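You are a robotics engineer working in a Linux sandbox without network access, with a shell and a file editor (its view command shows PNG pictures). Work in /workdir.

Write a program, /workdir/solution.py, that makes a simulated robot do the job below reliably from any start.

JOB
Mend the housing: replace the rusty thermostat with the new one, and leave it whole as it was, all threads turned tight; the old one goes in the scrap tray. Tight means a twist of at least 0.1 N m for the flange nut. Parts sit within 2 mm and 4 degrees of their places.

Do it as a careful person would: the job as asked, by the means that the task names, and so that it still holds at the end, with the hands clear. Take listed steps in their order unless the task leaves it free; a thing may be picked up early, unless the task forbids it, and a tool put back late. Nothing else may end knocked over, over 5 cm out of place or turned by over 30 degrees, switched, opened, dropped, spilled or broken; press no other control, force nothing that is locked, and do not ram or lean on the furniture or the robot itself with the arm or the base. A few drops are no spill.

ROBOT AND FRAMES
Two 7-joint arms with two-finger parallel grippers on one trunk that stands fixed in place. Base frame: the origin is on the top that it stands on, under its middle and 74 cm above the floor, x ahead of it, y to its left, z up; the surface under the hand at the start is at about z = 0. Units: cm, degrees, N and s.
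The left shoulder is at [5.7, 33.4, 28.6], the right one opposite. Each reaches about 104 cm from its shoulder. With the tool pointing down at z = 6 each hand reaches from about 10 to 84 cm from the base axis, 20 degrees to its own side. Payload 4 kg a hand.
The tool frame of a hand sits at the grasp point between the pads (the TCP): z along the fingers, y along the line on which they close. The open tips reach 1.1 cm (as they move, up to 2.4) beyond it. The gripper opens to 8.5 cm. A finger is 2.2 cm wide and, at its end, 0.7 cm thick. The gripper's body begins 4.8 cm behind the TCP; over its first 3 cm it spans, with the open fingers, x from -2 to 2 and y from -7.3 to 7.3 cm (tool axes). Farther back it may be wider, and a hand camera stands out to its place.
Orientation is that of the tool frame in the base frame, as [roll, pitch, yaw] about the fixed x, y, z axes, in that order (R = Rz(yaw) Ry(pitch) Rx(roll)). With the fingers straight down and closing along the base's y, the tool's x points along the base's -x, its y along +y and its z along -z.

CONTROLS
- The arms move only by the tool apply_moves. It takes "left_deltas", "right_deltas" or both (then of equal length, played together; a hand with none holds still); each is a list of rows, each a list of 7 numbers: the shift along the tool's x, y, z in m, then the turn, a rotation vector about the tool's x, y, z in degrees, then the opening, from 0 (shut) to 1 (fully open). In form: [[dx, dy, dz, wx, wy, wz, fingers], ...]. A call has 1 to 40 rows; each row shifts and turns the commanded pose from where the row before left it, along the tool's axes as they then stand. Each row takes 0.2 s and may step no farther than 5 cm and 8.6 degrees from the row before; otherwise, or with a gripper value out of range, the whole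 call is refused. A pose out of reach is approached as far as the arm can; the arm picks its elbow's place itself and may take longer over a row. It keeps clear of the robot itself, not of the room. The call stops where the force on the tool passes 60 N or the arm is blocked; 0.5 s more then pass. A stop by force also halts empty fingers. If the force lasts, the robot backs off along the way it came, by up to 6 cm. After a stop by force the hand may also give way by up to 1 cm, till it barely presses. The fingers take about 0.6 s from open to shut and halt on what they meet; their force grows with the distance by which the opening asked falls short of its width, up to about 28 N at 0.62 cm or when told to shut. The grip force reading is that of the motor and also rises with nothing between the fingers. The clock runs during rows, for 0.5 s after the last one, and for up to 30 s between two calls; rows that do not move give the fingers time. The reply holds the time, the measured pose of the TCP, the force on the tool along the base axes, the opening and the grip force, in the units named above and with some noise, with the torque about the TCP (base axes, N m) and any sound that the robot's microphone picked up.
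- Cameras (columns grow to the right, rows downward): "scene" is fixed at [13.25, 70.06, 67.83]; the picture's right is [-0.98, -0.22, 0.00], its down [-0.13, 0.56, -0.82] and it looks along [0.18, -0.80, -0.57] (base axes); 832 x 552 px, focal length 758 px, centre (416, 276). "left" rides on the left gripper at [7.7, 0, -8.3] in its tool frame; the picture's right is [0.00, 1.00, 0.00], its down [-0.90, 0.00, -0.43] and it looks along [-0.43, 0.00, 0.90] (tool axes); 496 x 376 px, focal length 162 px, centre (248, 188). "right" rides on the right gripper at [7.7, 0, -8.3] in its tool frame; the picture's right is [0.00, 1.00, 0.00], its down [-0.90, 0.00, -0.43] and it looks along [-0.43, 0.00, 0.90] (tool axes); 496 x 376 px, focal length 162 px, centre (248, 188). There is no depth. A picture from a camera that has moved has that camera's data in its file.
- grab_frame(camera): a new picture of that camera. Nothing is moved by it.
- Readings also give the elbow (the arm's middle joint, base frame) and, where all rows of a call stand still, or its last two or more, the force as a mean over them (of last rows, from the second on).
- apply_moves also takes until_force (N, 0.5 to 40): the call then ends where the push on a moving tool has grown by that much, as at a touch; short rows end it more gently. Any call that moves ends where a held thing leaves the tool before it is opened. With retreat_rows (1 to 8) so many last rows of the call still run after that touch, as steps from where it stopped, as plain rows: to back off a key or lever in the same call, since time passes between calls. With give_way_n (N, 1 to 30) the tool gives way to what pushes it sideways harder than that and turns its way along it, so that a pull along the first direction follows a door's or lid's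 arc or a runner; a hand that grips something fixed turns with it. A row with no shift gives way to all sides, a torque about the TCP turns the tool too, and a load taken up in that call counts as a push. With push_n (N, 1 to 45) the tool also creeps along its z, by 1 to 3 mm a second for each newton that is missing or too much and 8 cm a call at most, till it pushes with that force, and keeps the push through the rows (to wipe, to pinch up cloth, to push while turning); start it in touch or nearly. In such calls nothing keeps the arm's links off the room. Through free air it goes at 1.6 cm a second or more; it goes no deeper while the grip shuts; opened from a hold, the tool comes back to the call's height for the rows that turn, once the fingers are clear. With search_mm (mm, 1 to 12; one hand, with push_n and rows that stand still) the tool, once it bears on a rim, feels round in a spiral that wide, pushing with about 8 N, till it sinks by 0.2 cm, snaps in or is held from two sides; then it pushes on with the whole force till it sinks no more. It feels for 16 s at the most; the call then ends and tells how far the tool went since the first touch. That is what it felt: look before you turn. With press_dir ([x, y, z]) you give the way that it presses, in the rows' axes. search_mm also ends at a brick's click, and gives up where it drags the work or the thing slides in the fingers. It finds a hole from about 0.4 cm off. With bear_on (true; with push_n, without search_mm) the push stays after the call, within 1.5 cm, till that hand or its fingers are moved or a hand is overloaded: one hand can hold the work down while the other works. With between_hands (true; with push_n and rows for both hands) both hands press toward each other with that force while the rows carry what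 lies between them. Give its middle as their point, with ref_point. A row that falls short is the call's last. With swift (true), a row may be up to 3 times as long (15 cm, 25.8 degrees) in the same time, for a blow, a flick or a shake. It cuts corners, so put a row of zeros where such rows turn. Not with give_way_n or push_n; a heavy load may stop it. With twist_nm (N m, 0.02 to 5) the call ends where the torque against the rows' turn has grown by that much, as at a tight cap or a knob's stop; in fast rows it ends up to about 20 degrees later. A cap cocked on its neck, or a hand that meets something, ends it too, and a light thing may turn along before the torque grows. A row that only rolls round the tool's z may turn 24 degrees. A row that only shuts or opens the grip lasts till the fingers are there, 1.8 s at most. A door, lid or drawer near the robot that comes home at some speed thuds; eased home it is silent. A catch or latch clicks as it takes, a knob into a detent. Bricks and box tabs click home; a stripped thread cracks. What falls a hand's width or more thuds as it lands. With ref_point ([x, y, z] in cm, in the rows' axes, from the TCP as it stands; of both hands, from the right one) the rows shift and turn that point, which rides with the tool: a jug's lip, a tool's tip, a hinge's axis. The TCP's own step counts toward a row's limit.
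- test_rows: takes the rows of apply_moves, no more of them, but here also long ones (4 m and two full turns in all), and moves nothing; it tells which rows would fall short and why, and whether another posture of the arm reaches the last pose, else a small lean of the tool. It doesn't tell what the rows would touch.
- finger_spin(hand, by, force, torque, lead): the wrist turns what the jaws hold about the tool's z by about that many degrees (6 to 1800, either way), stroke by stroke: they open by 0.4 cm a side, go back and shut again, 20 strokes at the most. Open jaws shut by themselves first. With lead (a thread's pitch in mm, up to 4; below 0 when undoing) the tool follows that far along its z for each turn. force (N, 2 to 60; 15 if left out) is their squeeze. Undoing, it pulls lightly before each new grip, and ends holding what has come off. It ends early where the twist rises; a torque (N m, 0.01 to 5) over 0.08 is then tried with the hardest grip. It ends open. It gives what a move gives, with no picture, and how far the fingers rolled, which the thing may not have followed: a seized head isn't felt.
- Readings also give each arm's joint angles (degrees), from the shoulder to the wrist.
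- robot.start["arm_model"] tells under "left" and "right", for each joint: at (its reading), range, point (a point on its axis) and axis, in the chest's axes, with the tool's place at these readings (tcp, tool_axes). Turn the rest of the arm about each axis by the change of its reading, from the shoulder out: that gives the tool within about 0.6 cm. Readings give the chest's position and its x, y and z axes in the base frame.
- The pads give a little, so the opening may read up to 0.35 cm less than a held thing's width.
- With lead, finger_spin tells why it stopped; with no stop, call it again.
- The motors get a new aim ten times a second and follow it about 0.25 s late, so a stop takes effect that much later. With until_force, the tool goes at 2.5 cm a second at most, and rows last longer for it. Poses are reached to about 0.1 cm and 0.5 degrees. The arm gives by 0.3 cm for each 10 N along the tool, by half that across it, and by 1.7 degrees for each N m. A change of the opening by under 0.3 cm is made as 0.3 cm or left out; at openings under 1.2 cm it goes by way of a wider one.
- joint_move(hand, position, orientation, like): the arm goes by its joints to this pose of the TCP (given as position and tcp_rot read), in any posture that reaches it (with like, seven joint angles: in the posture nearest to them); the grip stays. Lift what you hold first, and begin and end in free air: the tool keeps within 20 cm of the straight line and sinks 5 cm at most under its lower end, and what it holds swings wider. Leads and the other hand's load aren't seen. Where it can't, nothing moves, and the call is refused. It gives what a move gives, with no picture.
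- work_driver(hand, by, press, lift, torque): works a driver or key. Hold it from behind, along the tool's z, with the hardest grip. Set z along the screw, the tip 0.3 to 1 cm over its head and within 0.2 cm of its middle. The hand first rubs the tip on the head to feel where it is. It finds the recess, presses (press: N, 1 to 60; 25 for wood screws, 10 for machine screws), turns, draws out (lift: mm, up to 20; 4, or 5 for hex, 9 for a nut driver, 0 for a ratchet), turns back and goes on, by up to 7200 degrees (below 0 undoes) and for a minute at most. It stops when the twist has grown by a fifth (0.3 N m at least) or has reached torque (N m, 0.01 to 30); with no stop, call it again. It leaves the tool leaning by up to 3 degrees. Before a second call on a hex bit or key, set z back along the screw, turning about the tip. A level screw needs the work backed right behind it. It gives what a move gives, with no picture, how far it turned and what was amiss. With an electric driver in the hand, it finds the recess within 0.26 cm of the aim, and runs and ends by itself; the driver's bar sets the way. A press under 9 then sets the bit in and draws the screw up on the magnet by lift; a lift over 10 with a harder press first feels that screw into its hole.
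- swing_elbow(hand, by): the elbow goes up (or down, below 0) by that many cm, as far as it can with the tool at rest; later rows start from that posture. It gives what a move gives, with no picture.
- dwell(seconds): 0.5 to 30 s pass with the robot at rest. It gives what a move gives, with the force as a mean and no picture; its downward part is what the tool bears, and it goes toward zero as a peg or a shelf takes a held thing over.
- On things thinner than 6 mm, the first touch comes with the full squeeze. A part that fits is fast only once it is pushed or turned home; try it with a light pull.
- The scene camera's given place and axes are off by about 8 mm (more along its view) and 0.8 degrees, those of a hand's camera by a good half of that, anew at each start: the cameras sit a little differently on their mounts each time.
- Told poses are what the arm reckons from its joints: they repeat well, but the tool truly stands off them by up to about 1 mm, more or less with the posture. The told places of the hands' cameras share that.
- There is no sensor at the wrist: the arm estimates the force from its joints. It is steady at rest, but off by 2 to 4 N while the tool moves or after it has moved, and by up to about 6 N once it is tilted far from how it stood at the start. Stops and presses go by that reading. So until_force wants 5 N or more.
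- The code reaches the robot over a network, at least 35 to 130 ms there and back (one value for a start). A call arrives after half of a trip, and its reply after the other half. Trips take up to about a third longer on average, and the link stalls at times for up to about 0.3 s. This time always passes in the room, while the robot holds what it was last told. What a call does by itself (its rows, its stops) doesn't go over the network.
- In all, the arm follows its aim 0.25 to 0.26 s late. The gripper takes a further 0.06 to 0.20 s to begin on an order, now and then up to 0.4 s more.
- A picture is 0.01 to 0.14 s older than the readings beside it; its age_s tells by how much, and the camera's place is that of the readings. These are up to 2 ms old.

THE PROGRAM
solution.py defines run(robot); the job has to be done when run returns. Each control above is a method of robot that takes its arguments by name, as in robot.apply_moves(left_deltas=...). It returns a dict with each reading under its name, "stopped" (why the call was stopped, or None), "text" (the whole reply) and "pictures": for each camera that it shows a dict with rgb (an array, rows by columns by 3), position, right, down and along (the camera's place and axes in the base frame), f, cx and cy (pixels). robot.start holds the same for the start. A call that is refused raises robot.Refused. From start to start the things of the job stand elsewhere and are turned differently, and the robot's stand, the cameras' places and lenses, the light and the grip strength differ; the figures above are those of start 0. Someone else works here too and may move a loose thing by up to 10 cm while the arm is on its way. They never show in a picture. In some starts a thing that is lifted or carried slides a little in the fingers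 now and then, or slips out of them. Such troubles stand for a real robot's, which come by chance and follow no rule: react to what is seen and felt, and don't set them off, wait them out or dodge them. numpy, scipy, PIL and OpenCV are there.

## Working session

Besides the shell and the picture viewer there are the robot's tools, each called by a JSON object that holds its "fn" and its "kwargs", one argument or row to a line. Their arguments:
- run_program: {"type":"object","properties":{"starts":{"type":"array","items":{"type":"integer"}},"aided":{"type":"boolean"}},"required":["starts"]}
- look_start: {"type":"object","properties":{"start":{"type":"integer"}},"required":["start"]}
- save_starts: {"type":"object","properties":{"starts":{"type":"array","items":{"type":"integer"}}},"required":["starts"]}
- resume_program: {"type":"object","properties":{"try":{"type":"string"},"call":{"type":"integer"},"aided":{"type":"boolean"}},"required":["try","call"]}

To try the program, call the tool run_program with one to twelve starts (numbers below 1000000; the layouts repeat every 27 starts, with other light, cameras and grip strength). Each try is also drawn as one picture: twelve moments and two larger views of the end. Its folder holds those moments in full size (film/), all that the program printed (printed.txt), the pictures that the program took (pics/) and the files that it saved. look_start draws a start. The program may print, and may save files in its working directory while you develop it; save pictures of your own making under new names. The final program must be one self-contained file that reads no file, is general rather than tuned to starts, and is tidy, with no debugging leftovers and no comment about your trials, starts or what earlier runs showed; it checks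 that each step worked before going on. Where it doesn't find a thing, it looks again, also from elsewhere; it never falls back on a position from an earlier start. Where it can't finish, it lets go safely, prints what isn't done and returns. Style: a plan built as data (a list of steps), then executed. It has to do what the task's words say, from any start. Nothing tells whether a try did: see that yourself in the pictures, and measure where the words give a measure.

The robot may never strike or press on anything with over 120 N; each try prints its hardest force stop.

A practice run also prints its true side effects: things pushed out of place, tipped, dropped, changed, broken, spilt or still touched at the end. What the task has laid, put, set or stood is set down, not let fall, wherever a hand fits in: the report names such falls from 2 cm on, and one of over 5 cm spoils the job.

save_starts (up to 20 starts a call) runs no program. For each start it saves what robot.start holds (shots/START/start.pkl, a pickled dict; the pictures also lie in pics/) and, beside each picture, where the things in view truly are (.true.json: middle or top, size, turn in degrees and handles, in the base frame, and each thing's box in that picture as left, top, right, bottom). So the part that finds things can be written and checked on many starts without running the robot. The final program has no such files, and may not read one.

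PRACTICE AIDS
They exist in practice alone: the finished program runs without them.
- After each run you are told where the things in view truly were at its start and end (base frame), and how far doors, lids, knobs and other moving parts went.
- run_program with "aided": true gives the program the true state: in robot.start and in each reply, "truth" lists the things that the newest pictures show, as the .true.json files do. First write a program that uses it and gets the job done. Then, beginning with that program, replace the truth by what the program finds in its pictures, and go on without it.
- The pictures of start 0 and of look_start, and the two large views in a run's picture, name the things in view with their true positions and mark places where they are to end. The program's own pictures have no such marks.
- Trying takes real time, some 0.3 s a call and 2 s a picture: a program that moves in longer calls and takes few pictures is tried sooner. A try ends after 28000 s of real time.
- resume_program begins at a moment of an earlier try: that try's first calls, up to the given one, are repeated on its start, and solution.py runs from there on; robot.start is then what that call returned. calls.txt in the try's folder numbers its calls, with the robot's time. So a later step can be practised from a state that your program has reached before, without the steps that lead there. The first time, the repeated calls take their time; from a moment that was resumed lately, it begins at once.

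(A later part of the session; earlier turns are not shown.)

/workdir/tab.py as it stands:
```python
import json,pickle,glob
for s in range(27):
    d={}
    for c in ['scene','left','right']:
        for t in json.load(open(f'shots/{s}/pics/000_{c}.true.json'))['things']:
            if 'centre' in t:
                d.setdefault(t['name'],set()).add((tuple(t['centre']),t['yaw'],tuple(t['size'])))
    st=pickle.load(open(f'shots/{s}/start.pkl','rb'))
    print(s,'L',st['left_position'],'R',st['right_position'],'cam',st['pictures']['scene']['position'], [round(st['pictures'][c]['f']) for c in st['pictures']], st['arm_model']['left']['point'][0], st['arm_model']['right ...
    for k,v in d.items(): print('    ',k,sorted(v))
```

View /workdir/start0/pics/000_scene.png

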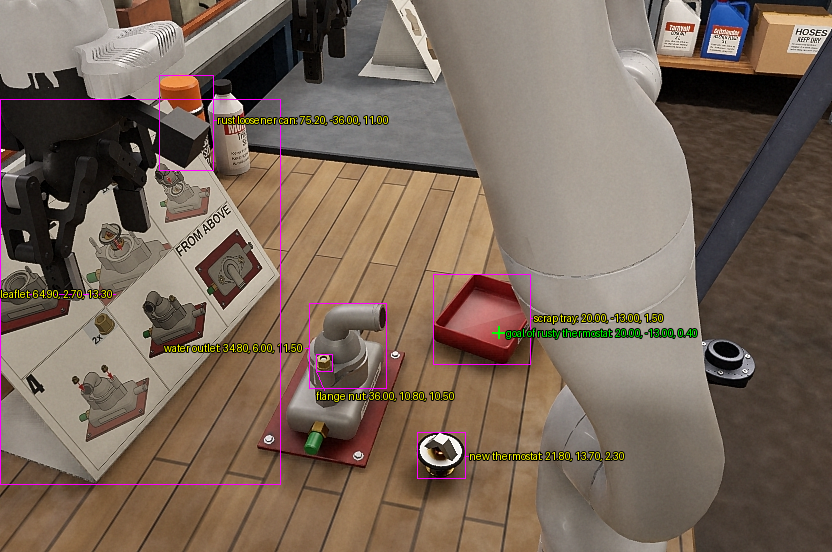

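```bash
cd /workdir && python3 tab.py | grep -v "^[0-9]" | grep -E "new thermostat|scrap tray|water outlet|leaflet" | paste - - - - | sed 's/  */ /g' | cut -c1-330; cat dev/sheet.py; ls runs/014_start1 runs/014_start1/pics | head -80
```

```text
 new thermostat [((21.8, 13.7, 2.3), 158.0, (5.4, 5.4, 4.6))]	 water outlet [((34.8, 6.0, 11.5), -90.0, (11.8, 9.3, 8.1))]	 leaflet [((64.9, 2.7, 13.3), -98.0, (42.0, 19.3, 26.5))]	 scrap tray [((20.0, -13.0, 1.5), -105.0, (14.0, 11.0, 3.0))]
 new thermostat [((22.9, 22.5, 2.3), 118.0, (5.4, 5.4, 4.6))]	 water outlet [((29.8, 11.0, 11.5), -90.0, (11.8, 9.3, 8.1))]	 leaflet [((51.1, 6.5, 13.3), -95.0, (42.0, 19.3, 26.5))]	 scrap tray [((16.5, -6.2, 1.5), -62.0, (14.0, 11.0, 3.0))]
 new thermostat [((14.3, 18.4, 2.3), 171.0, (5.4, 5.4, 4.6))]	 water outlet [((24.8, 1.0, 11.5), -90.0, (11.8, 9.3, 8.1))]	 leaflet [((52.0, 11.0, 13.3), -71.0, (42.0, 19.3, 26.5))]	 scrap tray [((22.4, -27.3, 1.5), -111.0, (14.0, 11.0, 3.0))]
 new thermostat [((13.8, 24.1, 2.3), 107.0, (5.4, 5.4, 4.6))]	 water outlet [((34.8, 6.0, 11.5), -90.0, (11.8, 9.3, 8.1))]	 scrap tray [((20.6, -17.3, 1.5), -56.0, (14.0, 11.0, 3.0))]	 leaflet [((59.4, 6.5, 13.3), -99.0, (42.0, 19.3, 26.5))]
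 new thermostat [((29.6, 13.2, 2.3), 149.0, (5.4, 5.4, 4.6))]	 water outlet [((34.8, -4.0, 11.5), -90.0, (11.8, 9.3, 8.1))]	 leaflet [((64.1, 0.0, 13.3), -96.0, (42.0, 19.3, 26.5))]	 scrap tray [((19.7, 0.3, 1.5), 97.0, (14.0, 11.0, 3.0))]
 new thermostat [((23.5, 21.6, 2.3), -115.0, (5.4, 5.4, 4.6))]	 water outlet [((29.8, 11.0, 11.5), -90.0, (11.8, 9.3, 8.1))]	 leaflet [((60.5, 10.6, 13.3), -76.0, (42.0, 19.3, 26.5))]	 scrap tray [((15.7, 4.2, 1.5), 142.0, (14.0, 11.0, 3.0))]
 new thermostat [((27.6, 16.7, 2.3), -65.0, (5.4, 5.4, 4.6))]	 water outlet [((34.8, 1.0, 11.5), -90.0, (11.8, 9.3, 8.1))]	 leaflet [((55.6, -12.7, 13.3), -96.0, (42.0, 19.3, 26.5))]	 scrap tray [((25.2, -12.8, 1.5), -74.0, (14.0, 11.0, 3.0))]
 new thermostat [((30.4, 31.2, 2.3), -151.0, (5.4, 5.4, 4.6))]	 water outlet [((29.8, 11.0, 11.5), -90.0, (11.8, 9.3, 8.1))]	 scrap tray [((36.0, -9.9, 1.5), -127.0, (14.0, 11.0, 3.0))]	 leaflet [((59.2, 17.7, 13.3), -88.0, (42.0, 19.3, 26.5))]
 new thermostat [((45.7, 20.6, 2.3), 33.0, (5.4, 5.4, 4.6))]	 water outlet [((34.8, 11.0, 11.5), -90.0, (11.8, 9.3, 8.1))]	 leaflet [((63.9, -2.1, 13.3), -90.0, (42.0, 19.3, 26.5))]	 scrap tray [((38.9, -15.2, 1.5), -86.0, (14.0, 11.0, 3.0))]
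 new thermostat [((27.9, 15.4, 2.3), 175.0, (5.4, 5.4, 4.6))]	 water outlet [((34.8, 16.0, 11.5), -90.0, (11.8, 9.3, 8.1))]	 scrap tray [((17.2, -1.7, 1.5), -70.0, (14.0, 11.0, 3.0))]	 leaflet [((65.6, 22.5, 13.3), -90.0, (42.0, 19.3, 26.5))]
 new thermostat [((17.2, 29.0, 2.3), 18.0, (5.4, 5.4, 4.6))]	 water outlet [((24.8, 11.0, 11.5), -90.0, (11.8, 9.3, 8.1))]	 leaflet [((54.2, -1.3, 13.3), -93.0, (42.0, 19.3, 26.5))]	 scrap tray [((29.5, -16.9, 1.5), -115.0, (14.0, 11.0, 3.0))]
 new thermostat [((20.4, 22.7, 2.3), -152.0, (5.4, 5.4, 4.6))]	 water outlet [((34.8, 6.0, 11.5), -90.0, (11.8, 9.3, 8.1))]	 leaflet [((58.6, 0.9, 13.3), -89.0, (42.0, 19.3, 26.5))]	 scrap tray [((19.6, -15.5, 1.5), -58.0, (14.0, 11.0, 3.0))]
 new thermostat [((24.2, 10.9, 2.3), -38.0, (5.4, 5.4, 4.6))]	 water outlet [((34.8, 11.0, 11.5), -90.0, (11.8, 9.3, 8.1))]	 scrap tray [((39.7, -16.0, 1.5), -58.0, (14.0, 11.0, 3.0))]	 leaflet [((63.3, 5.2, 13.3), -86.0, (42.0, 19.3, 26.5))]
 new thermostat [((11.6, 13.3, 2.3), -141.0, (5.4, 5.4, 4.6))]	 water outlet [((34.8, 6.0, 11.5), -90.0, (11.8, 9.3, 8.1))]	 scrap tray [((21.3, -10.7, 1.5), -103.0, (14.0, 11.0, 3.0))]	 new thermostat [((26.1, 28.1, 2.3), 94.0, (5.4, 5.4, 4.6))]
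 water outlet [((34.8, 16.0, 11.5), -90.0, (11.8, 9.3, 8.1))]	 leaflet [((54.3, 6.9, 13.3), -99.0, (42.0, 19.3, 26.5))]	 scrap tray [((30.7, -6.1, 1.5), -69.0, (14.0, 11.0, 3.0))]	 new thermostat [((31.9, 33.1, 2.3), 15.0, (5.4, 5.4, 4.6))]
 water outlet [((34.8, 16.0, 11.5), -90.0, (11.8, 9.3, 8.1))]	 scrap tray [((38.6, -9.6, 1.5), -62.0, (14.0, 11.0, 3.0))]	 leaflet [((63.6, 5.3, 13.3), -91.0, (42.0, 19.3, 26.5))]	 new thermostat [((39.9, 27.7, 2.3), -159.0, (5.4, 5.4, 4.6))]
 water outlet [((34.8, 16.0, 11.5), -90.0, (11.8, 9.3, 8.1))]	 scrap tray [((39.4, -6.7, 1.5), -90.0, (14.0, 11.0, 3.0))]	 leaflet [((60.4, 27.3, 13.3), -83.0, (42.0, 19.3, 26.5))]	 new thermostat [((20.8, 2.6, 2.3), -99.0, (5.4, 5.4, 4.6))]
 water outlet [((34.8, 6.0, 11.5), -90.0, (11.8, 9.3, 8.1))]	 leaflet [((57.4, 16.0, 13.3), -91.0, (42.0, 19.3, 26.5))]	 scrap tray [((34.0, -14.6, 1.5), -117.0, (14.0, 11.0, 3.0))]	 new thermostat [((28.4, 41.7, 2.3), -122.0, (5.4, 5.4, 4.6))]
 water outlet [((29.8, 16.0, 11.5), -90.0, (11.8, 9.3, 8.1))]	 leaflet [((53.9, 28.7, 13.3), -106.0, (42.0, 19.3, 26.5))]	 new thermostat [((39.3, 20.1, 2.3), -49.0, (5.4, 5.4, 4.6))]	 water outlet [((29.8, 6.0, 11.5), -90.0, (11.8, 9.3, 8.1))]
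 leaflet [((60.2, 0.0, 13.3), -81.0, (42.0, 19.3, 26.5))]	 scrap tray [((21.7, -13.2, 1.5), -57.0, (14.0, 11.0, 3.0))]	 new thermostat [((15.7, 14.8, 2.3), -160.0, (5.4, 5.4, 4.6))]	 water outlet [((34.8, 1.0, 11.5), -90.0, (11.8, 9.3, 8.1))]
 leaflet [((64.8, -0.7, 13.3), -82.0, (42.0, 19.3, 26.5))]	 scrap tray [((40.6, -18.2, 1.5), -60.0, (14.0, 11.0, 3.0))]	 new thermostat [((33.9, 37.2, 2.3), 30.0, (5.4, 5.4, 4.6))]	 water outlet [((34.8, 16.0, 11.5), -90.0, (11.8, 9.3, 8.1))]
 leaflet [((63.4, 7.3, 13.3), -87.0, (42.0, 19.3, 26.5))]	 scrap tray [((27.4, -0.8, 1.5), -101.0, (14.0, 11.0, 3.0))]	 new thermostat [((24.1, 3.0, 2.3), -51.0, (5.4, 5.4, 4.6))]	 water outlet [((34.8, 1.0, 11.5), -90.0, (11.8, 9.3, 8.1))]
 leaflet [((59.9, -12.1, 13.3), -98.0, (42.0, 19.3, 26.5))]	 scrap tray [((20.6, -14.1, 1.5), -54.0, (14.0, 11.0, 3.0))]	 new thermostat [((20.6, 5.3, 2.3), 137.0, (5.4, 5.4, 4.6))]	 water outlet [((34.8, 1.0, 11.5), -90.0, (11.8, 9.3, 8.1))]
 leaflet [((62.0, 13.2, 13.3), -105.0, (42.0, 19.3, 26.5))]	 scrap tray [((39.1, -25.4, 1.5), -126.0, (14.0, 11.0, 3.0))]	 new thermostat [((29.1, 15.2, 2.3), -126.0, (5.4, 5.4, 4.6))]	 water outlet [((29.8, 1.0, 11.5), -90.0, (11.8, 9.3, 8.1))]
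 leaflet [((59.3, -4.8, 13.3), -84.0, (42.0, 19.3, 26.5))]	 scrap tray [((20.5, -18.3, 1.5), -50.0, (14.0, 11.0, 3.0))]	 new thermostat [((24.6, 15.9, 2.3), -135.0, (5.4, 5.4, 4.6))]	 water outlet [((29.8, 1.0, 11.5), -90.0, (11.8, 9.3, 8.1))]
 leaflet [((53.3, 7.8, 13.3), -81.0, (42.0, 19.3, 26.5))]	 scrap tray [((19.9, -20.2, 1.5), -113.0, (14.0, 11.0, 3.0))]	 new thermostat [((22.4, 0.8, 2.3), 98.0, (5.4, 5.4, 4.6))]	 water outlet [((34.8, 6.0, 11.5), -90.0, (11.8, 9.3, 8.1))]
 leaflet [((53.1, 17.3, 13.3), -84.0, (42.0, 19.3, 26.5))]	 scrap tray [((41.3, -15.9, 1.5), -93.0, (14.0, 11.0, 3.0))]		
import sys,cv2,numpy as np,glob,os
def sheet(files,out,cols=3,scale=1.0,crop=None):
    ims=[]
    for f in files:
        im=cv2.imread(f)
        if crop: im=im[crop[1]:crop[3],crop[0]:crop[2]]
        im=cv2.resize(im,None,fx=scale,fy=scale,interpolation=cv2.INTER_CUBIC if scale>1 else cv2.INTER_AREA)
        cv2.putText(im,os.path.basename(f)[:-4],(4,16),0,0.5,(0,255,255),1)
        ims.append(im)
    h=max(i.shape[0] for i in ims); w=max(i.shape[1] for i in ims)
    ims=[cv2.copyMakeBorder(i,0,h-i.shape[0],0,w-i.shape[1],0) for i in ims]
    while len(ims)%cols: ims.append(np.zeros_like(ims[0]))
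    cv2.imwrite(out,np.vstack([np.hstack(ims[i:i+cols]) for i in range(0,len(ims),cols)]))
if __name__=='__main__':
    a=sys.argv
    crop=None
    if a[4]!='-': crop=[int(x) for x in a[4].split(',')]
    sheet(a[5:],a[1],int(a[2]),float(a[3]),crop)
runs/014_start1:
calls.txt
film
film.png
pics
printed.txt
shots.pkl
solution.py

runs/014_start1/pics:
000_left.json
000_left.png
000_right.json
000_right.png
000_scene.json
000_scene.png
007_right.json
007_right.png
008_left.json
008_left.png
012_left.json
012_left.png
014_left.json
014_left.png
016_left.json
016_left.png
019_left.json
019_left.png
021_left.json
021_left.png
023_left.json
023_left.png
026_left.json
026_left.png
028_left.json
028_left.png
031_left.json
031_left.png
033_left.json
033_left.png
035_left.json
035_left.png
042_right.json
042_right.png
044_right.json
044_right.png
046_right.json
046_right.png
049_right.json
049_right.png
051_right.json
051_right.png
053_right.json
053_right.png
056_right.json
056_right.png
058_right.json
058_right.png
061_right.json
061_right.png
063_right.json
063_right.png
065_right.json
065_right.png
068_right.json
068_right.png
072_right.json
072_right.png
076_right.json
076_right.png
078_right.json
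078_right.png
080_right.json
080_right.png
088_right.json
088_right.png
095_right.json
095_right.png
103_right.json
103_right.png
```

```bash
cd /workdir && python3 - <<'E'
import pickle,numpy as np
S=pickle.load(open('runs/014_start1/shots.pkl','rb'))
for i,s in enumerate(S):
    print(i,s['tag'],s['side'],s['cam'],s.get('p'),s['pic']['f'],s['pic']['cx'],s['pic']['cy'],s['pic'].keys() if i==0 else '')
print(S[5]['truth'])
print(S[5]['pic']['position'],S[5]['pic']['right'],S[5]['pic']['down'],S[5]['pic']['along'],S[5]['R'])
E
```

```text
0 start left left None 162.0 248.0 188.0 dict_keys(['position', 'right', 'down', 'along', 'f', 'cx', 'cy', 'age_s', 'rgb'])
1 start right right None 162.0 248.0 188.0 
2 start scene scene None 694.8 416.0 276.0 
3 over right right [ 34.02 -24.99  34.03] 162.0 248.0 188.0 
4 over left left [33.99 30.02 34.01] 162.0 248.0 188.0 
5 cal left left [31.06 11.04 29.96] 162.0 248.0 188.0 
6 cal left left [31.01 10.98 20.04] 162.0 248.0 188.0 
7 cal left left [31.04 10.98 20.01] 162.0 248.0 188.0 
8 cal left left [31.03 10.99 20.  ] 162.0 248.0 188.0 
9 cal left left [31.04 10.99 20.02] 162.0 248.0 188.0 
10 cal left left [31.05 11.02 20.03] 162.0 248.0 188.0 
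11 cal left left [31.04  7.   21.03] 162.0 248.0 188.0 
12 cal left left [31.05 14.96 20.98] 162.0 248.0 188.0 
13 cal left left [27.01 10.99 21.04] 162.0 248.0 188.0 
14 cal left left [31.03 20.02 20.01] 162.0 248.0 188.0 
15 cal left left [31.04  2.06 20.01] 162.0 248.0 188.0 
16 cal right right [31.04 10.93 30.07] 162.0 248.0 188.0 
17 cal right right [30.98 10.95 20.07] 162.0 248.0 188.0 
18 cal right right [30.97 10.98 20.05] 162.0 248.0 188.0 
19 cal right right [31.02 10.97 20.06] 162.0 248.0 188.0 
20 cal right right [30.94 11.08 20.05] 162.0 248.0 188.0 
21 cal right right [30.94 11.02 19.99] 162.0 248.0 188.0 
22 cal right right [30.88 15.01 21.02] 162.0 248.0 188.0 
23 cal right right [30.88  6.97 21.08] 162.0 248.0 188.0 
24 cal right right [26.91 11.04 21.02] 162.0 248.0 188.0 
25 cal right right [30.95  1.99 20.06] 162.0 248.0 188.0 
26 cal right right [30.96 20.   20.02] 162.0 248.0 188.0 
27 over right right [30.94 10.96 32.02] 162.0 248.0 188.0 
28 find right right [26.84 22.59 32.02] 162.0 248.0 188.0 
29 new above right right [22.76 22.5  11.24] 162.0 248.0 188.0 
30 new at right right [22.8  22.53  5.68] 162.0 248.0 188.0 
31 new held right right [22.81 22.54  5.68] 162.0 248.0 188.0 
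32 carried right right [22.97 22.52  8.78] 162.0 248.0 188.0 
33 carried right right [22.79 22.57  8.65] 162.0 248.0 188.0 
34 carried right right [22.83 22.49  8.75] 162.0 248.0 188.0 
[{'name': 'new thermostat', 'centre': [22.9, 22.5, 2.3], 'size': [5.4, 5.4, 4.6], 'yaw': 118.0, 'tilt': 0, 'foot_top_z': [0.0, 4.6]}, {'name': 'water outlet', 'centre': [29.8, 11.0, 11.5], 'size': [11.8, 9.3, 8.1], 'yaw': -90.0, 'tilt': 0, 'foot_top_z': [7.5, 15.6]}, {'name': 'flange nut', 'centre': [31.0, 15.8, 10.5], 'size': [1.7, 1.7, 1.1], 'yaw': -90.0, 'tilt': 0, 'foot_top_z': [9.9, 11.0]}, {'name': 'flange nut', 'centre': [31.0, 6.2, 10.5], 'size': [1.7, 1.7, 1.1], 'yaw': -90.0, 'tilt': 0, 'foot_top_z': [9.9, 11.0]}, {'name': 'scrap tray', 'top': [16.5, -6.2, 0.4], 'size': [13.0, 10.0], 'yaw': -62.0}, {'name': 'leaflet', 'centre': [51.1, 6.5, 13.3], 'size': [42.0, 19.3, 26.5], 'yaw': -95.0, 'tilt': 0, 'foot_top_z': [0.0, 26.5]}, {'name': 'scrap tray', 'centre': [16.5, -6.2, 1.5], 'size': [14.0, 11.0, 3.0], 'yaw': -62.0, 'tilt': 0, 'foot_top_z': [0.0, 3.0]}]
[38.68 11.08 38.27] [ 0.0028 -1.      0.0012] [-0.9018 -0.0021  0.432 ] [-0.432  -0.0023 -0.9018] [[ 0.99999695  0.00174837 -0.00174228]
 [ 0.00174533 -0.99999695 -0.00174837]
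 [-0.00174533  0.00174533 -0.99999695]]
```

```bash
cd /workdir && P=runs/014_start1/pics; python3 dev/sheet.py dev/s1.png 3 1.25 - $P/007_right.png $P/008_left.png $P/012_left.png $P/014_left.png $P/016_left.png $P/021_left.png $P/026_left.png $P/028_left.png $P/033_left.png
```

```text
(no output)
```

View /workdir/dev/s1.png

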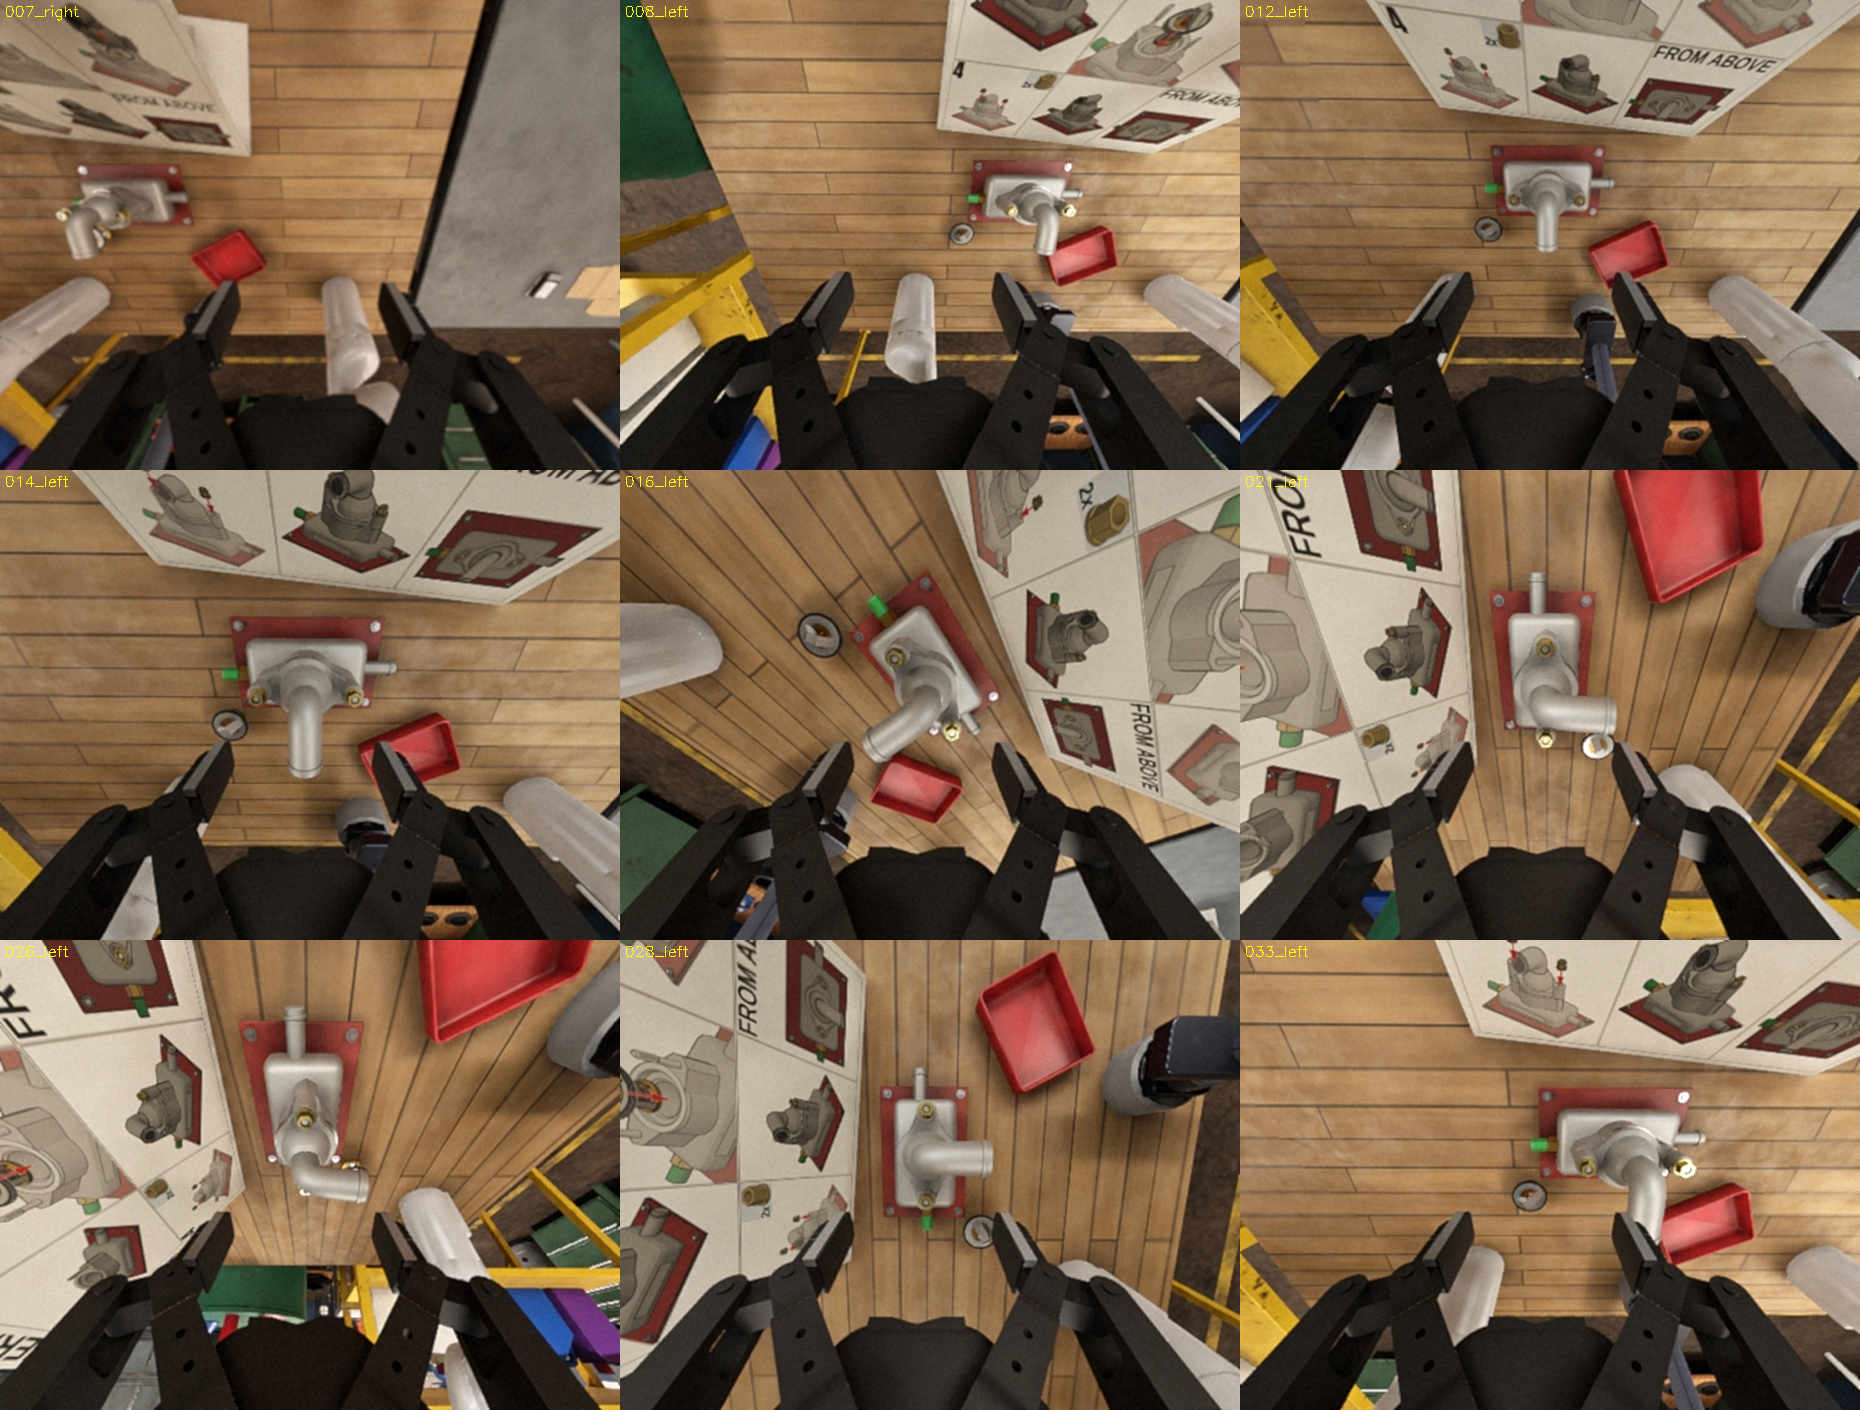

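```bash
cd /workdir && for d in runs/014_start*; do echo "== $d $(grep -c '   IN' $d/printed.txt) $(grep -c SLIP $d/printed.txt) $(grep -c MOVED $d/printed.txt)"; grep -E "   IN|SLIP|MOVED" $d/printed.txt | awk '{ if ($1=="IN") {s=""; for(i=2;i<=NF;i++){s=s" "$i; if($i=="tilt"){s=s" "$(i+1); break}}; print s} else print $1}' | python3 -c "
import sys,re
last=None;out=[]
for k,l in enumerate(sys.stdin):
    n=[float(x) for x in re.findall(r'-?\d+\.?\d*',l)]
    if not n: out.append('%d:%s'%(k,l.strip())); continue
    if last is None or max(abs(a-b) for a,b in zip(n[:3],last[:3]))>0.2 or abs(n[3]-last[3])>2 or abs(n[4]-last[4])>2: out.append('%d:%s'%(k,n)); last=n
print(' '.join(out))"; done; grep -l "left the tool" runs/0*/printed.txt
```

```text
== runs/014_start1 16 0 0
0:[-0.07, 0.05, 3.38, 0.0, 0.0] 4:[-0.12, 0.02, 4.01, 0.0, 0.0]
== runs/014_start10 17 1 0
0:[-0.1, 0.06, 3.43, 0.0, 1.0] 5:[-0.15, 0.02, 3.87, -0.0, 1.0] 12:[-0.07, -0.0, 4.36, -0.0, 1.0] 15:[-0.13, -5.02, 8.06, -2.0, 66.0] 16:SLIP
== runs/014_start13 16 0 0
0:[-0.06, 0.08, 3.39, 0.0, 0.0]
== runs/014_start16 0 0 0

== runs/014_start18 12 2 0
0:[-0.08, 0.03, 3.48, -0.0, 0.0] 1:[-0.31, -0.32, 5.48, 1.0, 0.0] 2:SLIP 4:[0.04, 0.0, 3.4, 0.0, 0.0] 5:[0.08, -0.5, 5.44, -2.0, 0.0] 6:SLIP 8:[0.05, 0.05, 3.45, 0.0, 0.0]
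== runs/014_start2 16 0 0
0:[0.04, 0.03, 3.43, 0.0, 0.0]
== runs/014_start21 0 0 0

== runs/014_start26 16 0 0
0:[-0.09, 0.04, 3.5, -0.0, 1.0]
== runs/014_start3 0 0 0

== runs/014_start6 14 1 0
0:[3.1, -6.17, 3.38, 1.0, 0.0] 1:[3.12, -6.17, 5.41, 1.0, 0.0] 2:SLIP 4:[0.05, 0.01, 3.36, 0.0, 0.0]
== runs/014_start7 16 0 0
0:[-0.07, -0.07, 3.47, -0.0, 1.0]
== runs/014_start9 0 0 0

runs/011_start0/printed.txt
runs/014_start10/printed.txt
runs/014_start18/printed.txt
```

View /workdir/dev/m_scene_1.png

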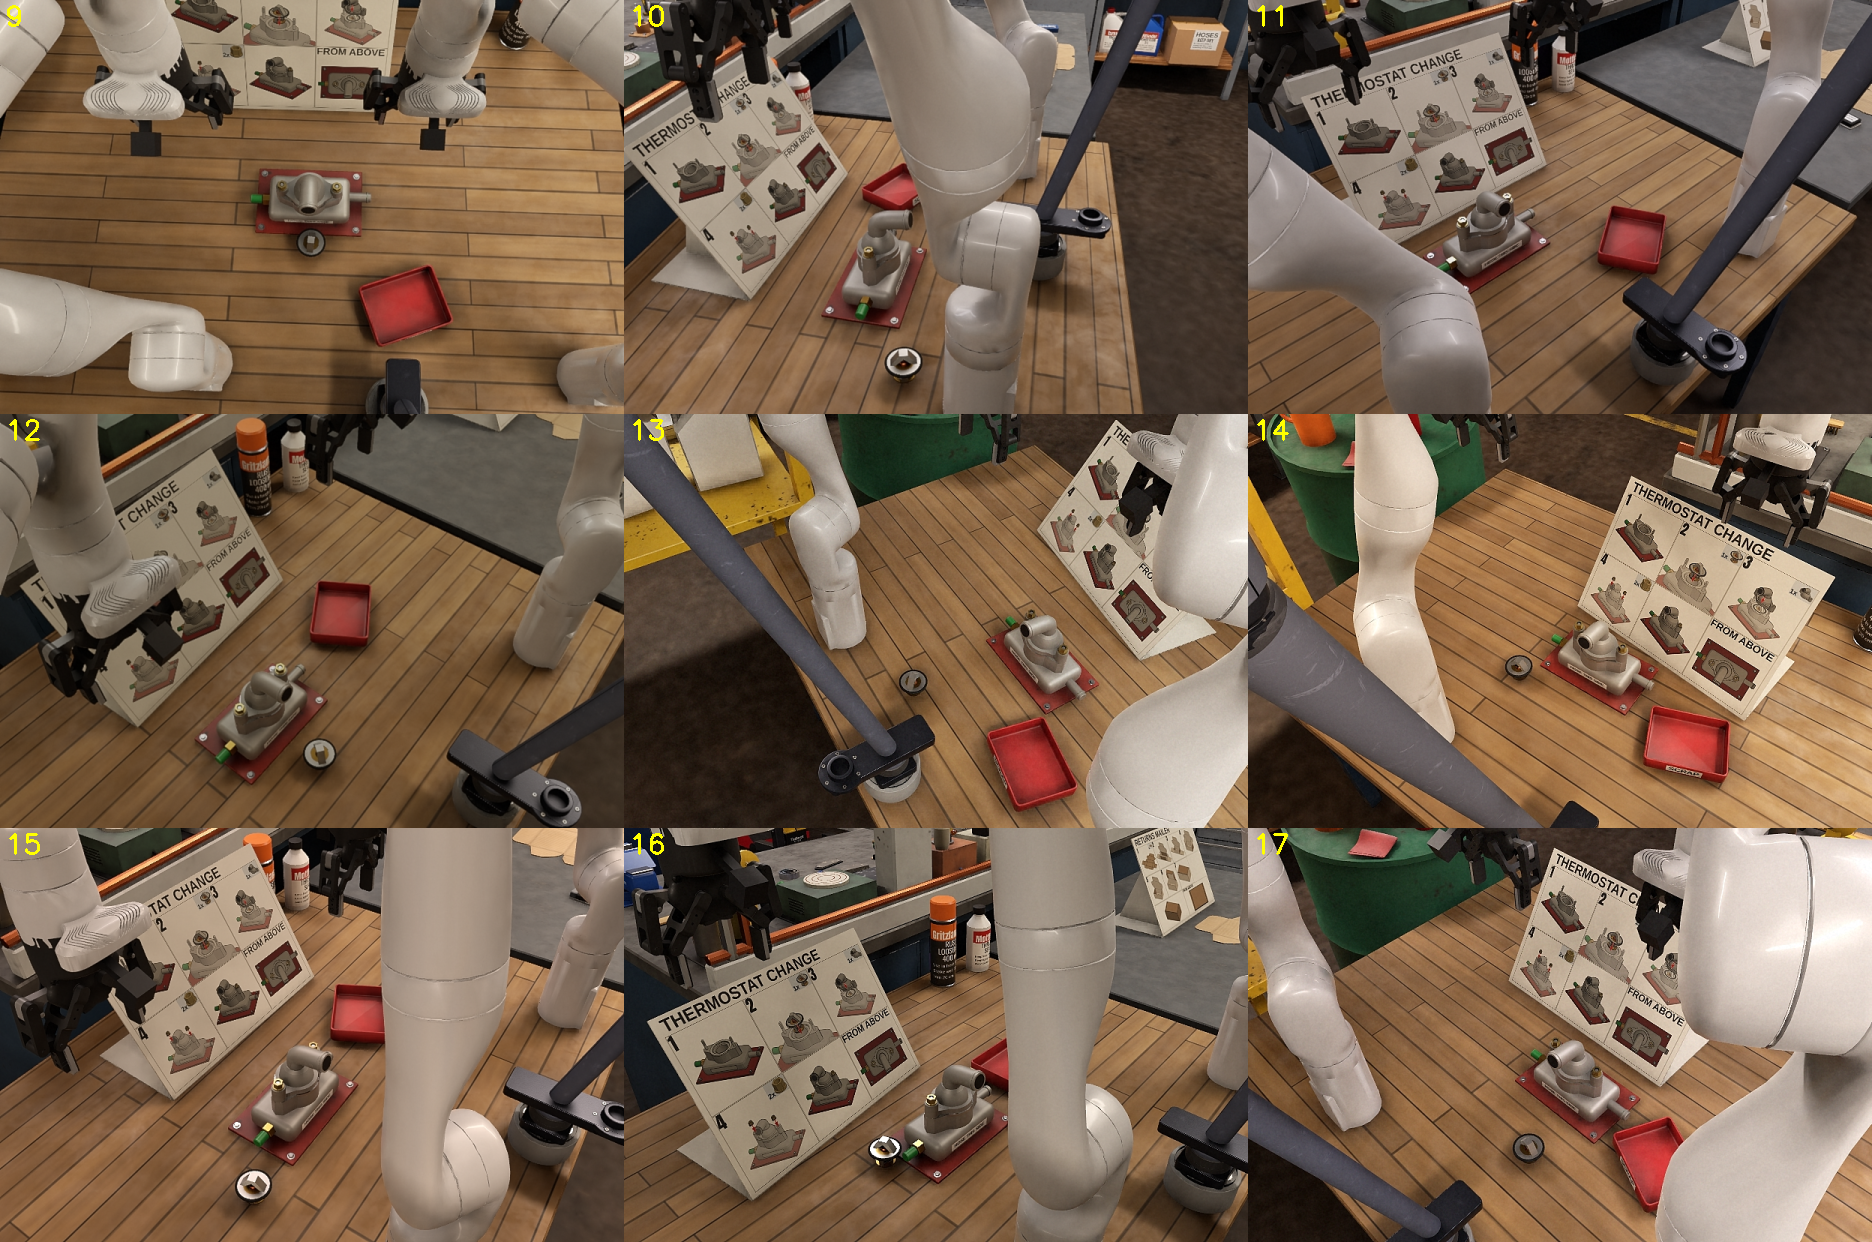

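```bash
cd /workdir && grep -n -B6 -A3 "SLIP" runs/014_start18/printed.txt | cut -c1-260 | head -60; grep -n -B4 -A3 "left the tool" runs/011_start0/printed.txt | cut -c1-260 | head -30; tail -22 runs/014_start10/printed.txt | cut -c1-220
```

```text
37-l go [28.4 41.7 11.3] p [28.39 41.72 11.27] yaw -121.9 tilt 0.4 F [ 1.4  1.1 -1.3] Tz -0.07 w 2.96 0.0 j3,7 [-27.2 -51. ] t 96.2 
38-l go [28.4  41.7   5.75] p [28.47 41.74  5.75] yaw -122.0 tilt 0.3 F [-0.7 -0.4 -1.6] Tz 0.02 w 2.96 0.0 j3,7 [-15.7 -62. ] t 97.3 
39-l go [28.4  41.7   5.75] p [28.43 41.79  5.78] yaw -121.9 tilt 0.3 F [-0.2  0.1 -0.1] Tz 0.02 w 1.19 39.2 j3,7 [-15.5 -62. ] t 98.9 
40-   IN [-0.08  0.03  3.48] dyaw -0 tilt 0 [28.4, 41.7, 2.3] [0.0, 4.6]
41-l go [28.4  41.7   7.75] p [28.45 41.8   7.78] yaw -121.9 tilt 0.1 F [-0.4  2.  -0.2] Tz -0.11 w 0.24 2.0 j3,7 [-20.7 -58.3] t 100.0 
42-   IN [-0.31 -0.32  5.48] dyaw 1 tilt 0 [28.0, 41.7, 2.3] [0.0, 4.6]
43:SLIP ripper_width: 8.53
44-right_grasp_force: 0.1
45-right_joint angles: [-13.3, -1.1, 25.0, 101.5, 0.4, 79.6, 38.4]
46-right_elbow: [5.3, -33.5, 70.7]
--
54-l go [28.  41.7 11.3] p [27.98 41.66 11.27] yaw -121.1 tilt 0.4 F [-1.6 -0.9 -0.3] Tz -0.05 w 2.99 0.1 j3,7 [-26.2 -51.2] t 105.4 
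55-l go [28.   41.7   5.75] p [27.93 41.64  5.75] yaw -121.0 tilt 0.3 F [-1.1  1.5  0.5] Tz -0.09 w 2.99 0.1 j3,7 [-16.3 -64.9] t 106.5 
56-l go [28.   41.7   5.75] p [27.99 41.67  5.7 ] yaw -121.0 tilt 0.3 F [-1.6  0.6 -0.3] Tz -0.1 w 1.19 39.7 j3,7 [-16.1 -65. ] t 108.1 
57-   IN [0.04 0.   3.4 ] dyaw 0 tilt 0 [28.0, 41.7, 2.3] [0.0, 4.6]
58-l go [28.   41.7   7.75] p [28.01 41.67  7.74] yaw -121.0 tilt 0.2 F [-0.1 -0.9 -0.8] Tz -0.15 w 0.0 32.5 j3,7 [-21.8 -61. ] t 109.5 stopped in row 1 (left hand): the held thing left the tool; the commanded pose is now the 
59-   IN [ 0.08 -0.5   5.44] dyaw -2 tilt 0 [27.6, 42.0, 2.3] [0.0, 4.6]
60:SLIP 
61-right_elbow: [5.3, -33.51, 70.69]
62-left joints allow a turn about the tool's z of: [300.0, -240.0]
63-chest position: [0.01, 0.0, 28.58]
33-r go [21.8 13.7  5.7] p [21.8  13.69  5.73] yaw 158.0 tilt 0.1 F [ 1.5 -0.1  1.1] Tz 0.07 w 1.21 27.3 j3,7 [ 19.5 -76.8] t 345.3 
34-   T new thermostat [21.8, 13.7, 2.3] 158.0 0 [5.4, 5.4, 4.6] [0.0, 4.6]
35-r go [21.8 13.7 20. ] p [21.87 13.67 19.95] yaw 158.0 tilt 0.1 F [-0.4 -0.2 -1. ] Tz 0.05 w 1.21 27.8 j3,7 [ 24.7 -81.1] t 348.3 
36-   T new thermostat [21.8, 13.7, 16.5] 158.0 0 [5.4, 5.4, 4.6] [14.2, 18.8]
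37:r go [36.  6. 20.] p [25.82 11.55 20.01] yaw -170.4 tilt 0.1 F [-0.2  1.7  0.1] Tz 0.0 w 0.0 21.4 j3,7 [ 16.7 -48.2] t 349.7 stopped in row 5 (right hand): the held thing left the tool; the commanded pose is now the
38-r go [36.  6. 15.] p [36.03  6.06 15.02] yaw -170.4 tilt 0.0 F [-2.2  1.1 -0.9] Tz -0.03 w 0.0 21.8 j3,7 [ 16.  -33.6] t 351.9 
39-   T new thermostat [24.1, 12.9, 2.3] 177.0 0 [5.4, 5.4, 4.6] [0.0, 4.6]
40-r go [36.3  6.  11.5] p [36.24  6.02 11.57] yaw -170.4 tilt 0.1 F [-0.4  0.5 -0.6] Tz -0.03 w 0.0 21.1 j3,7 [ 15.1 -32.7] t 352.9 
r go [17.2  29.   23.75] p [17.27 29.01 23.89] yaw -162.0 tilt 0.0 F [-0.8 -0.2 -1.5] Tz -0.05 w 1.2 36.0 j3,7 [-41.7 -75.7] t 107.3 
   IN [-0.16 -0.04  3.89] dyaw 0 tilt 1 [17.1, 29.0, 20.0] [17.7, 22.4]
r go [17.2  29.    8.75] p [17.25 29.01  8.82] yaw -162.0 tilt 0.1 F [ 0.1  0.1 -1.4] Tz -0.11 w 1.2 35.4 j3,7 [-39.5 -81.1] t 109.6 
   IN [-0.04 -0.01  3.82] dyaw -0 tilt 1 [17.2, 29.0, 5.0] [2.6, 7.3]
r go [17.2  29.    7.75] p [17.25 29.04  7.83] yaw -162.0 tilt 0.1 F [ 0.2  0.5 -1.3] Tz 0.07 w 1.2 35.7 j3,7 [-39.2 -81.3] t 110.5 
   IN [-0.15 -0.01  3.83] dyaw -0 tilt 1 [17.1, 29.0, 4.0] [1.6, 6.3]
r go [17.2  29.   23.75] p [17.17 29.03 23.86] yaw -161.9 tilt 0.1 F [-0.4  0.  -0.8] Tz -0.07 w 1.2 35.8 j3,7 [-41.  -75.5] t 112.2 
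   IN [-0.07 -0.    4.36] dyaw -0 tilt 1 [17.1, 29.0, 19.5] [17.1, 21.8]
r go [26. 11. 24.] p [25.95 11.03 24.16] yaw -162.0 tilt 0.1 F [ 0.1 -0.3 -2. ] Tz -0.24 w 1.2 36.5 j3,7 [-48.8 -69.9] t 114.4 
   IN [-0.06  0.01  4.36] dyaw 0 tilt 1 [25.9, 11.0, 19.8] [17.5, 22.2]
r go [17.2  29.   23.75] p [17.17 29.04 23.77] yaw -161.9 tilt 0.1 F [ 0.3  0.5 -1.9] Tz 0.07 w 1.2 36.0 j3,7 [-41.3 -75.7] t 116.5 
   IN [-0.17 -0.02  4.37] dyaw -0 tilt 1 [17.0, 29.0, 19.4] [17.1, 21.8]
r go [17.2  29.    8.75] p [17.27 29.08 10.47] yaw -162.0 tilt 0.1 F [-0.4  0.2 -2.2] Tz -0.16 w 0.0 29.1 j3,7 [-39.5 -80.4] t 118.0 stopped in row 5 (right hand): the held thing left the tool; the commanded pose is now 
   IN [-0.13 -5.02  8.06] dyaw -2 tilt 66 [15.6, 33.8, 2.4] [-1.1, 5.9]
SLIP right_elbow: [22.2, -0.7, 50.1]
right joints allow a turn about the tool's z of: [110.0, -30.0]
chest position: [-0.01, -0.0, 28.59]
chest axes: [[1.0, 0.0, 0.0], [0.0, 1.0, 0.0], [0.0, 0.0, 1.0]]
stopped in row 5 (right hand): the held thing left the tool; the commanded pose is now the measured one
   IN [-0.13 -5.02  8.06] dyaw -2 tilt 66 [15.6, 33.8, 2.4] [-1.1, 5.9]
r go [17.27 29.08 24.  ] p [17.28 29.08 23.92] yaw -162.0 tilt 0.1 F [ 0.3  0.2 -0.2] Tz -0.24 w 0.0 28.8 j3,7 [-39.4 -74.9] t 121.9 
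{'name': 'new thermostat', 'centre': [15.6, 33.8, 2.4], 'size': [5.4, 5.4, 4.6], 'yaw': 16.0, 'tilt': 66, 'foot_top_z': [-1.1, 5.9]}
```

```bash
cd /workdir && python3 - <<'E'
import pickle,numpy as np,glob,os
for r in ['009_start0','010_start0','011_start0','013_start0']:
    f=f'runs/{r}/shots.pkl'
    print(r, os.path.exists(f), sorted(os.listdir(f'runs/{r}/pics'))[1::2])
    if os.path.exists(f):
        for i,s in enumerate(pickle.load(open(f,'rb'))):
            print('  ',i,s['tag'],s['side'],s['cam'],s.get('p'),round(np.degrees(np.arctan2(-s['R'][0,1],s['R'][1,1]))),s['w'])
E
```

```text
009_start0 True ['000_left.png', '000_right.png', '000_scene.png', '007_left.png', '035_left.png', '041_left.png', '043_left.png', '045_left.png', '048_left.png', '051_left.png', '078_left.png', '083_left.png', '086_left.png', '088_left.png', '090_left.png', '092_left.png']
   0 nut above left left [35.94 10.76 14.97] 0 2.52
   1 nut lifted left left [36.   10.7  15.78] -50 1.28
   2 down left left [42.09 23.98  2.62] 120 1.28
   3 let go left left [42.09 23.99  2.62] 120 3.04
   4 above left left [42.02 23.98  6.53] 120 3.04
   5 high left left [41.92 24.06 20.05] 120 3.04
   6 nut above left left [35.94  1.19 14.96] 0 2.52
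   7 nut lifted left left [36.01  1.18 15.47] -50 1.68
   8 down left left [35.93 25.95  2.39] 120 1.68
   9 let go left left [35.93 25.95  2.39] 120 2.96
   10 above left left [35.93 26.    6.52] 120 2.96
   11 high left left [35.92 26.06 20.  ] 120 2.96
   12 outlet left left [35.88  6.06 24.02] -180 5.97
010_start0 True ['093_left.png', '095_left.png', '099_left.png', '101_left.png', '104_left.png', '106_left.png', '108_left.png', '112_right.png', '114_right.png', '116_right.png', '118_right.png', '120_right.png', '123_right.png', '125_right.png', '127_scene.png', '131_left.png', '133_left.png', '135_left.png', '137_scene.png']
   0 outlet left left [36.04  6.   18.95] -180 5.08
   1 outlet at left left [35.98  6.01 14.2 ] -180 5.08
   2 outlet held left left [35.96  6.04 14.21] -180 2.99
   3 outlet up left left [35.96  6.03 16.12] -180 2.99
   4 outlet up left left [36.    6.14 22.07] -180 2.99
   5 outlet away left left [24.1  33.12 26.01] -180 2.99
   6 old right right [36.05  5.96 22.08] -90 8.52
   7 old right right [36.03  5.99 16.06] -90 8.52
   8 old right right [36.02  5.96 13.08] -90 8.52
   9 old right right [35.98  5.97 15.97] -180 8.52
   10 old right right [36.02  5.98 15.97] -30 8.52
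   11 old right right [36.02  2.97 14.08] 90 8.52
   12 old right right [35.99  3.   13.14] 90 8.52
   13 old right scene [ 36.07 -15.08  22.2 ] 90 8.52
   14 outlet down left left [33.96 33.04  6.7 ] -180 2.99
   15 outlet let go left left [33.97 33.04  6.7 ] -180 5.12
   16 outlet above left left [33.98 33.06 16.08] -180 5.12
   17 x left scene [30.09 40.12 25.02] -180 5.12
011_start0 True ['139_scene.png', '142_right.png', '147_right.png', '149_right.png', '156_right.png', '158_right.png', '161_right.png', '164_right.png', '168_right.png', '170_right.png', '172_right.png', '175_right.png', '177_right.png', '179_right.png', '181_right.png', '185_right.png', '187_right.png', '189_right.png', '192_right.png', '197_right.png', '199_right.png', '206_right.png', '208_right.png', '214_right.png', '216_right.png']
   0 old above right right [36.03  6.05 14.97] -90 2.96
   1 old at right right [36.01  5.97 10.44] -90 2.96
   2 old held right right [36.01  5.97 10.44] -90 1.21
   3 old up right right [35.99  5.89 19.07] -90 1.21
   4 tray right right [ 19.92 -13.11  18.94] -90 1.21
   5 old down right right [ 20.   -12.99   6.15] -90 1.21
   6 old in tray right right [ 19.91 -12.98  12.02] -90 2.99
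   7 seat right right [36.03  5.89 20.03] -90 2.99
   8 seat right right [36.06  5.95 14.03] -90 2.99
   9 seat right right [35.97  5.97 14.07] 180 2.99
   10 new right right [21.97 13.71 19.89] 158 2.99
   11 new right right [21.79 13.73 10.  ] 158 2.99
   12 new right right [21.87 13.7   7.5 ] 158 2.99
   13 new right right [21.89 13.69  7.52] -112 2.99
   14 new at right right [21.81 13.69  5.7 ] 158 2.99
   15 new held right right [21.8  13.69  5.73] 158 1.21
   16 new up right right [21.87 13.67 19.95] 158 1.21
   17 new above seat right right [36.03  6.06 15.02] -170 0.0
   18 new over seat right right [36.27  5.91 11.46] -170 0.0
   19 new in seat right right [36.28  5.91  9.79] -170 0.0
   20 new over seat right right [36.2   6.01 11.43] -170 0.0
   21 new in seat right right [36.18  6.07  9.79] -170 0.0
   22 new over seat right right [36.06  6.08 11.52] -170 0.0
   23 new in seat right right [36.04  6.04  9.76] -170 0.0
013_start0 True ['191_right.png', '193_right.png', '195_right.png', '197_right.png', '201_right.png', '203_right.png', '206_right.png', '208_right.png', '211_right.png', '219_left.png', '221_left.png', '223_left.png', '225_left.png', '228_left.png', '230_left.png', '233_left.png', '235_left.png', '238_left.png', '241_left.png', '244_left.png', '247_left.png', '250_left.png', '252_left.png', '254_left.png']
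   0 new above seat right right [36.02  6.05 16.9 ] -90 1.21
   1 new over seat right right [36.29  5.99 11.36] -90 1.21
   2 new in seat right right [36.26  6.03 10.81] -90 1.21
   3 new over seat right right [36.27  6.04 11.56] -90 1.21
   4 new in seat right right [36.3   6.   10.82] -90 1.21
   5 new over seat right right [36.23  5.95 11.49] -90 1.21
   6 new in seat right right [36.16  6.02 10.7 ] -90 1.21
   7 new seated right right [36.09  5.9  15.97] -90 2.99
   8 outlet up left left [33.91 33.09 20.14] -180 2.99
   9 outlet over left left [35.88  6.11 19.98] -180 2.99
   10 outlet over left left [36.3   6.06 18.23] 180 2.99
   11 outlet in left left [36.28  6.06 17.54] 180 2.99
   12 outlet over left left [36.21  6.   18.11] 180 2.99
   13 outlet in left left [36.09  5.98 17.35] 180 2.99
   14 outlet over left left [36.25  6.08 18.2 ] 180 2.99
   15 outlet in left left [36.22  6.   17.37] 180 2.99
   16 outlet in left left [35.99  6.05 14.36] 180 2.99
   17 outlet on left left [36.04  5.98 21.99] 180 5.12
   18 nut on table left left [42.04 24.07  5.99] 150 2.52
   19 nut held left left [42.14 24.02  2.86] 150 1.48
   20 nut over left left [36.1  10.83 15.97] 180 1.48
   21 nut over left left [36.   10.86 14.14] 180 1.48
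   22 nut on left left [36.06 10.77 13.58] 180 1.45
```

```bash
cd /workdir && A=runs/009_start0/pics; B=runs/010_start0/pics; python3 dev/sheet.py dev/s1.png 4 2.2 138,90,358,310 $A/007_left.png $A/035_left.png $A/043_left.png $A/045_left.png $A/092_left.png $B/093_left.png $B/095_left.png $B/099_left.png $B/101_left.png $B/104_left.png $B/131_left.png $B/135_left.png;  C=runs/011_start0/pics; python3 dev/sheet.py dev/s2.png 4 2.2 138,90,358,310 $B/112_right.png $B/114_right.png $C/142_right.png $C/149_right.png $C/156_right.png $C/164_right.png $C/168_right.png $C/170_right.png $C/172_right.png $C/177_right.png $C/179_right.png $C/187_right.png
```

```text
(no output)
```

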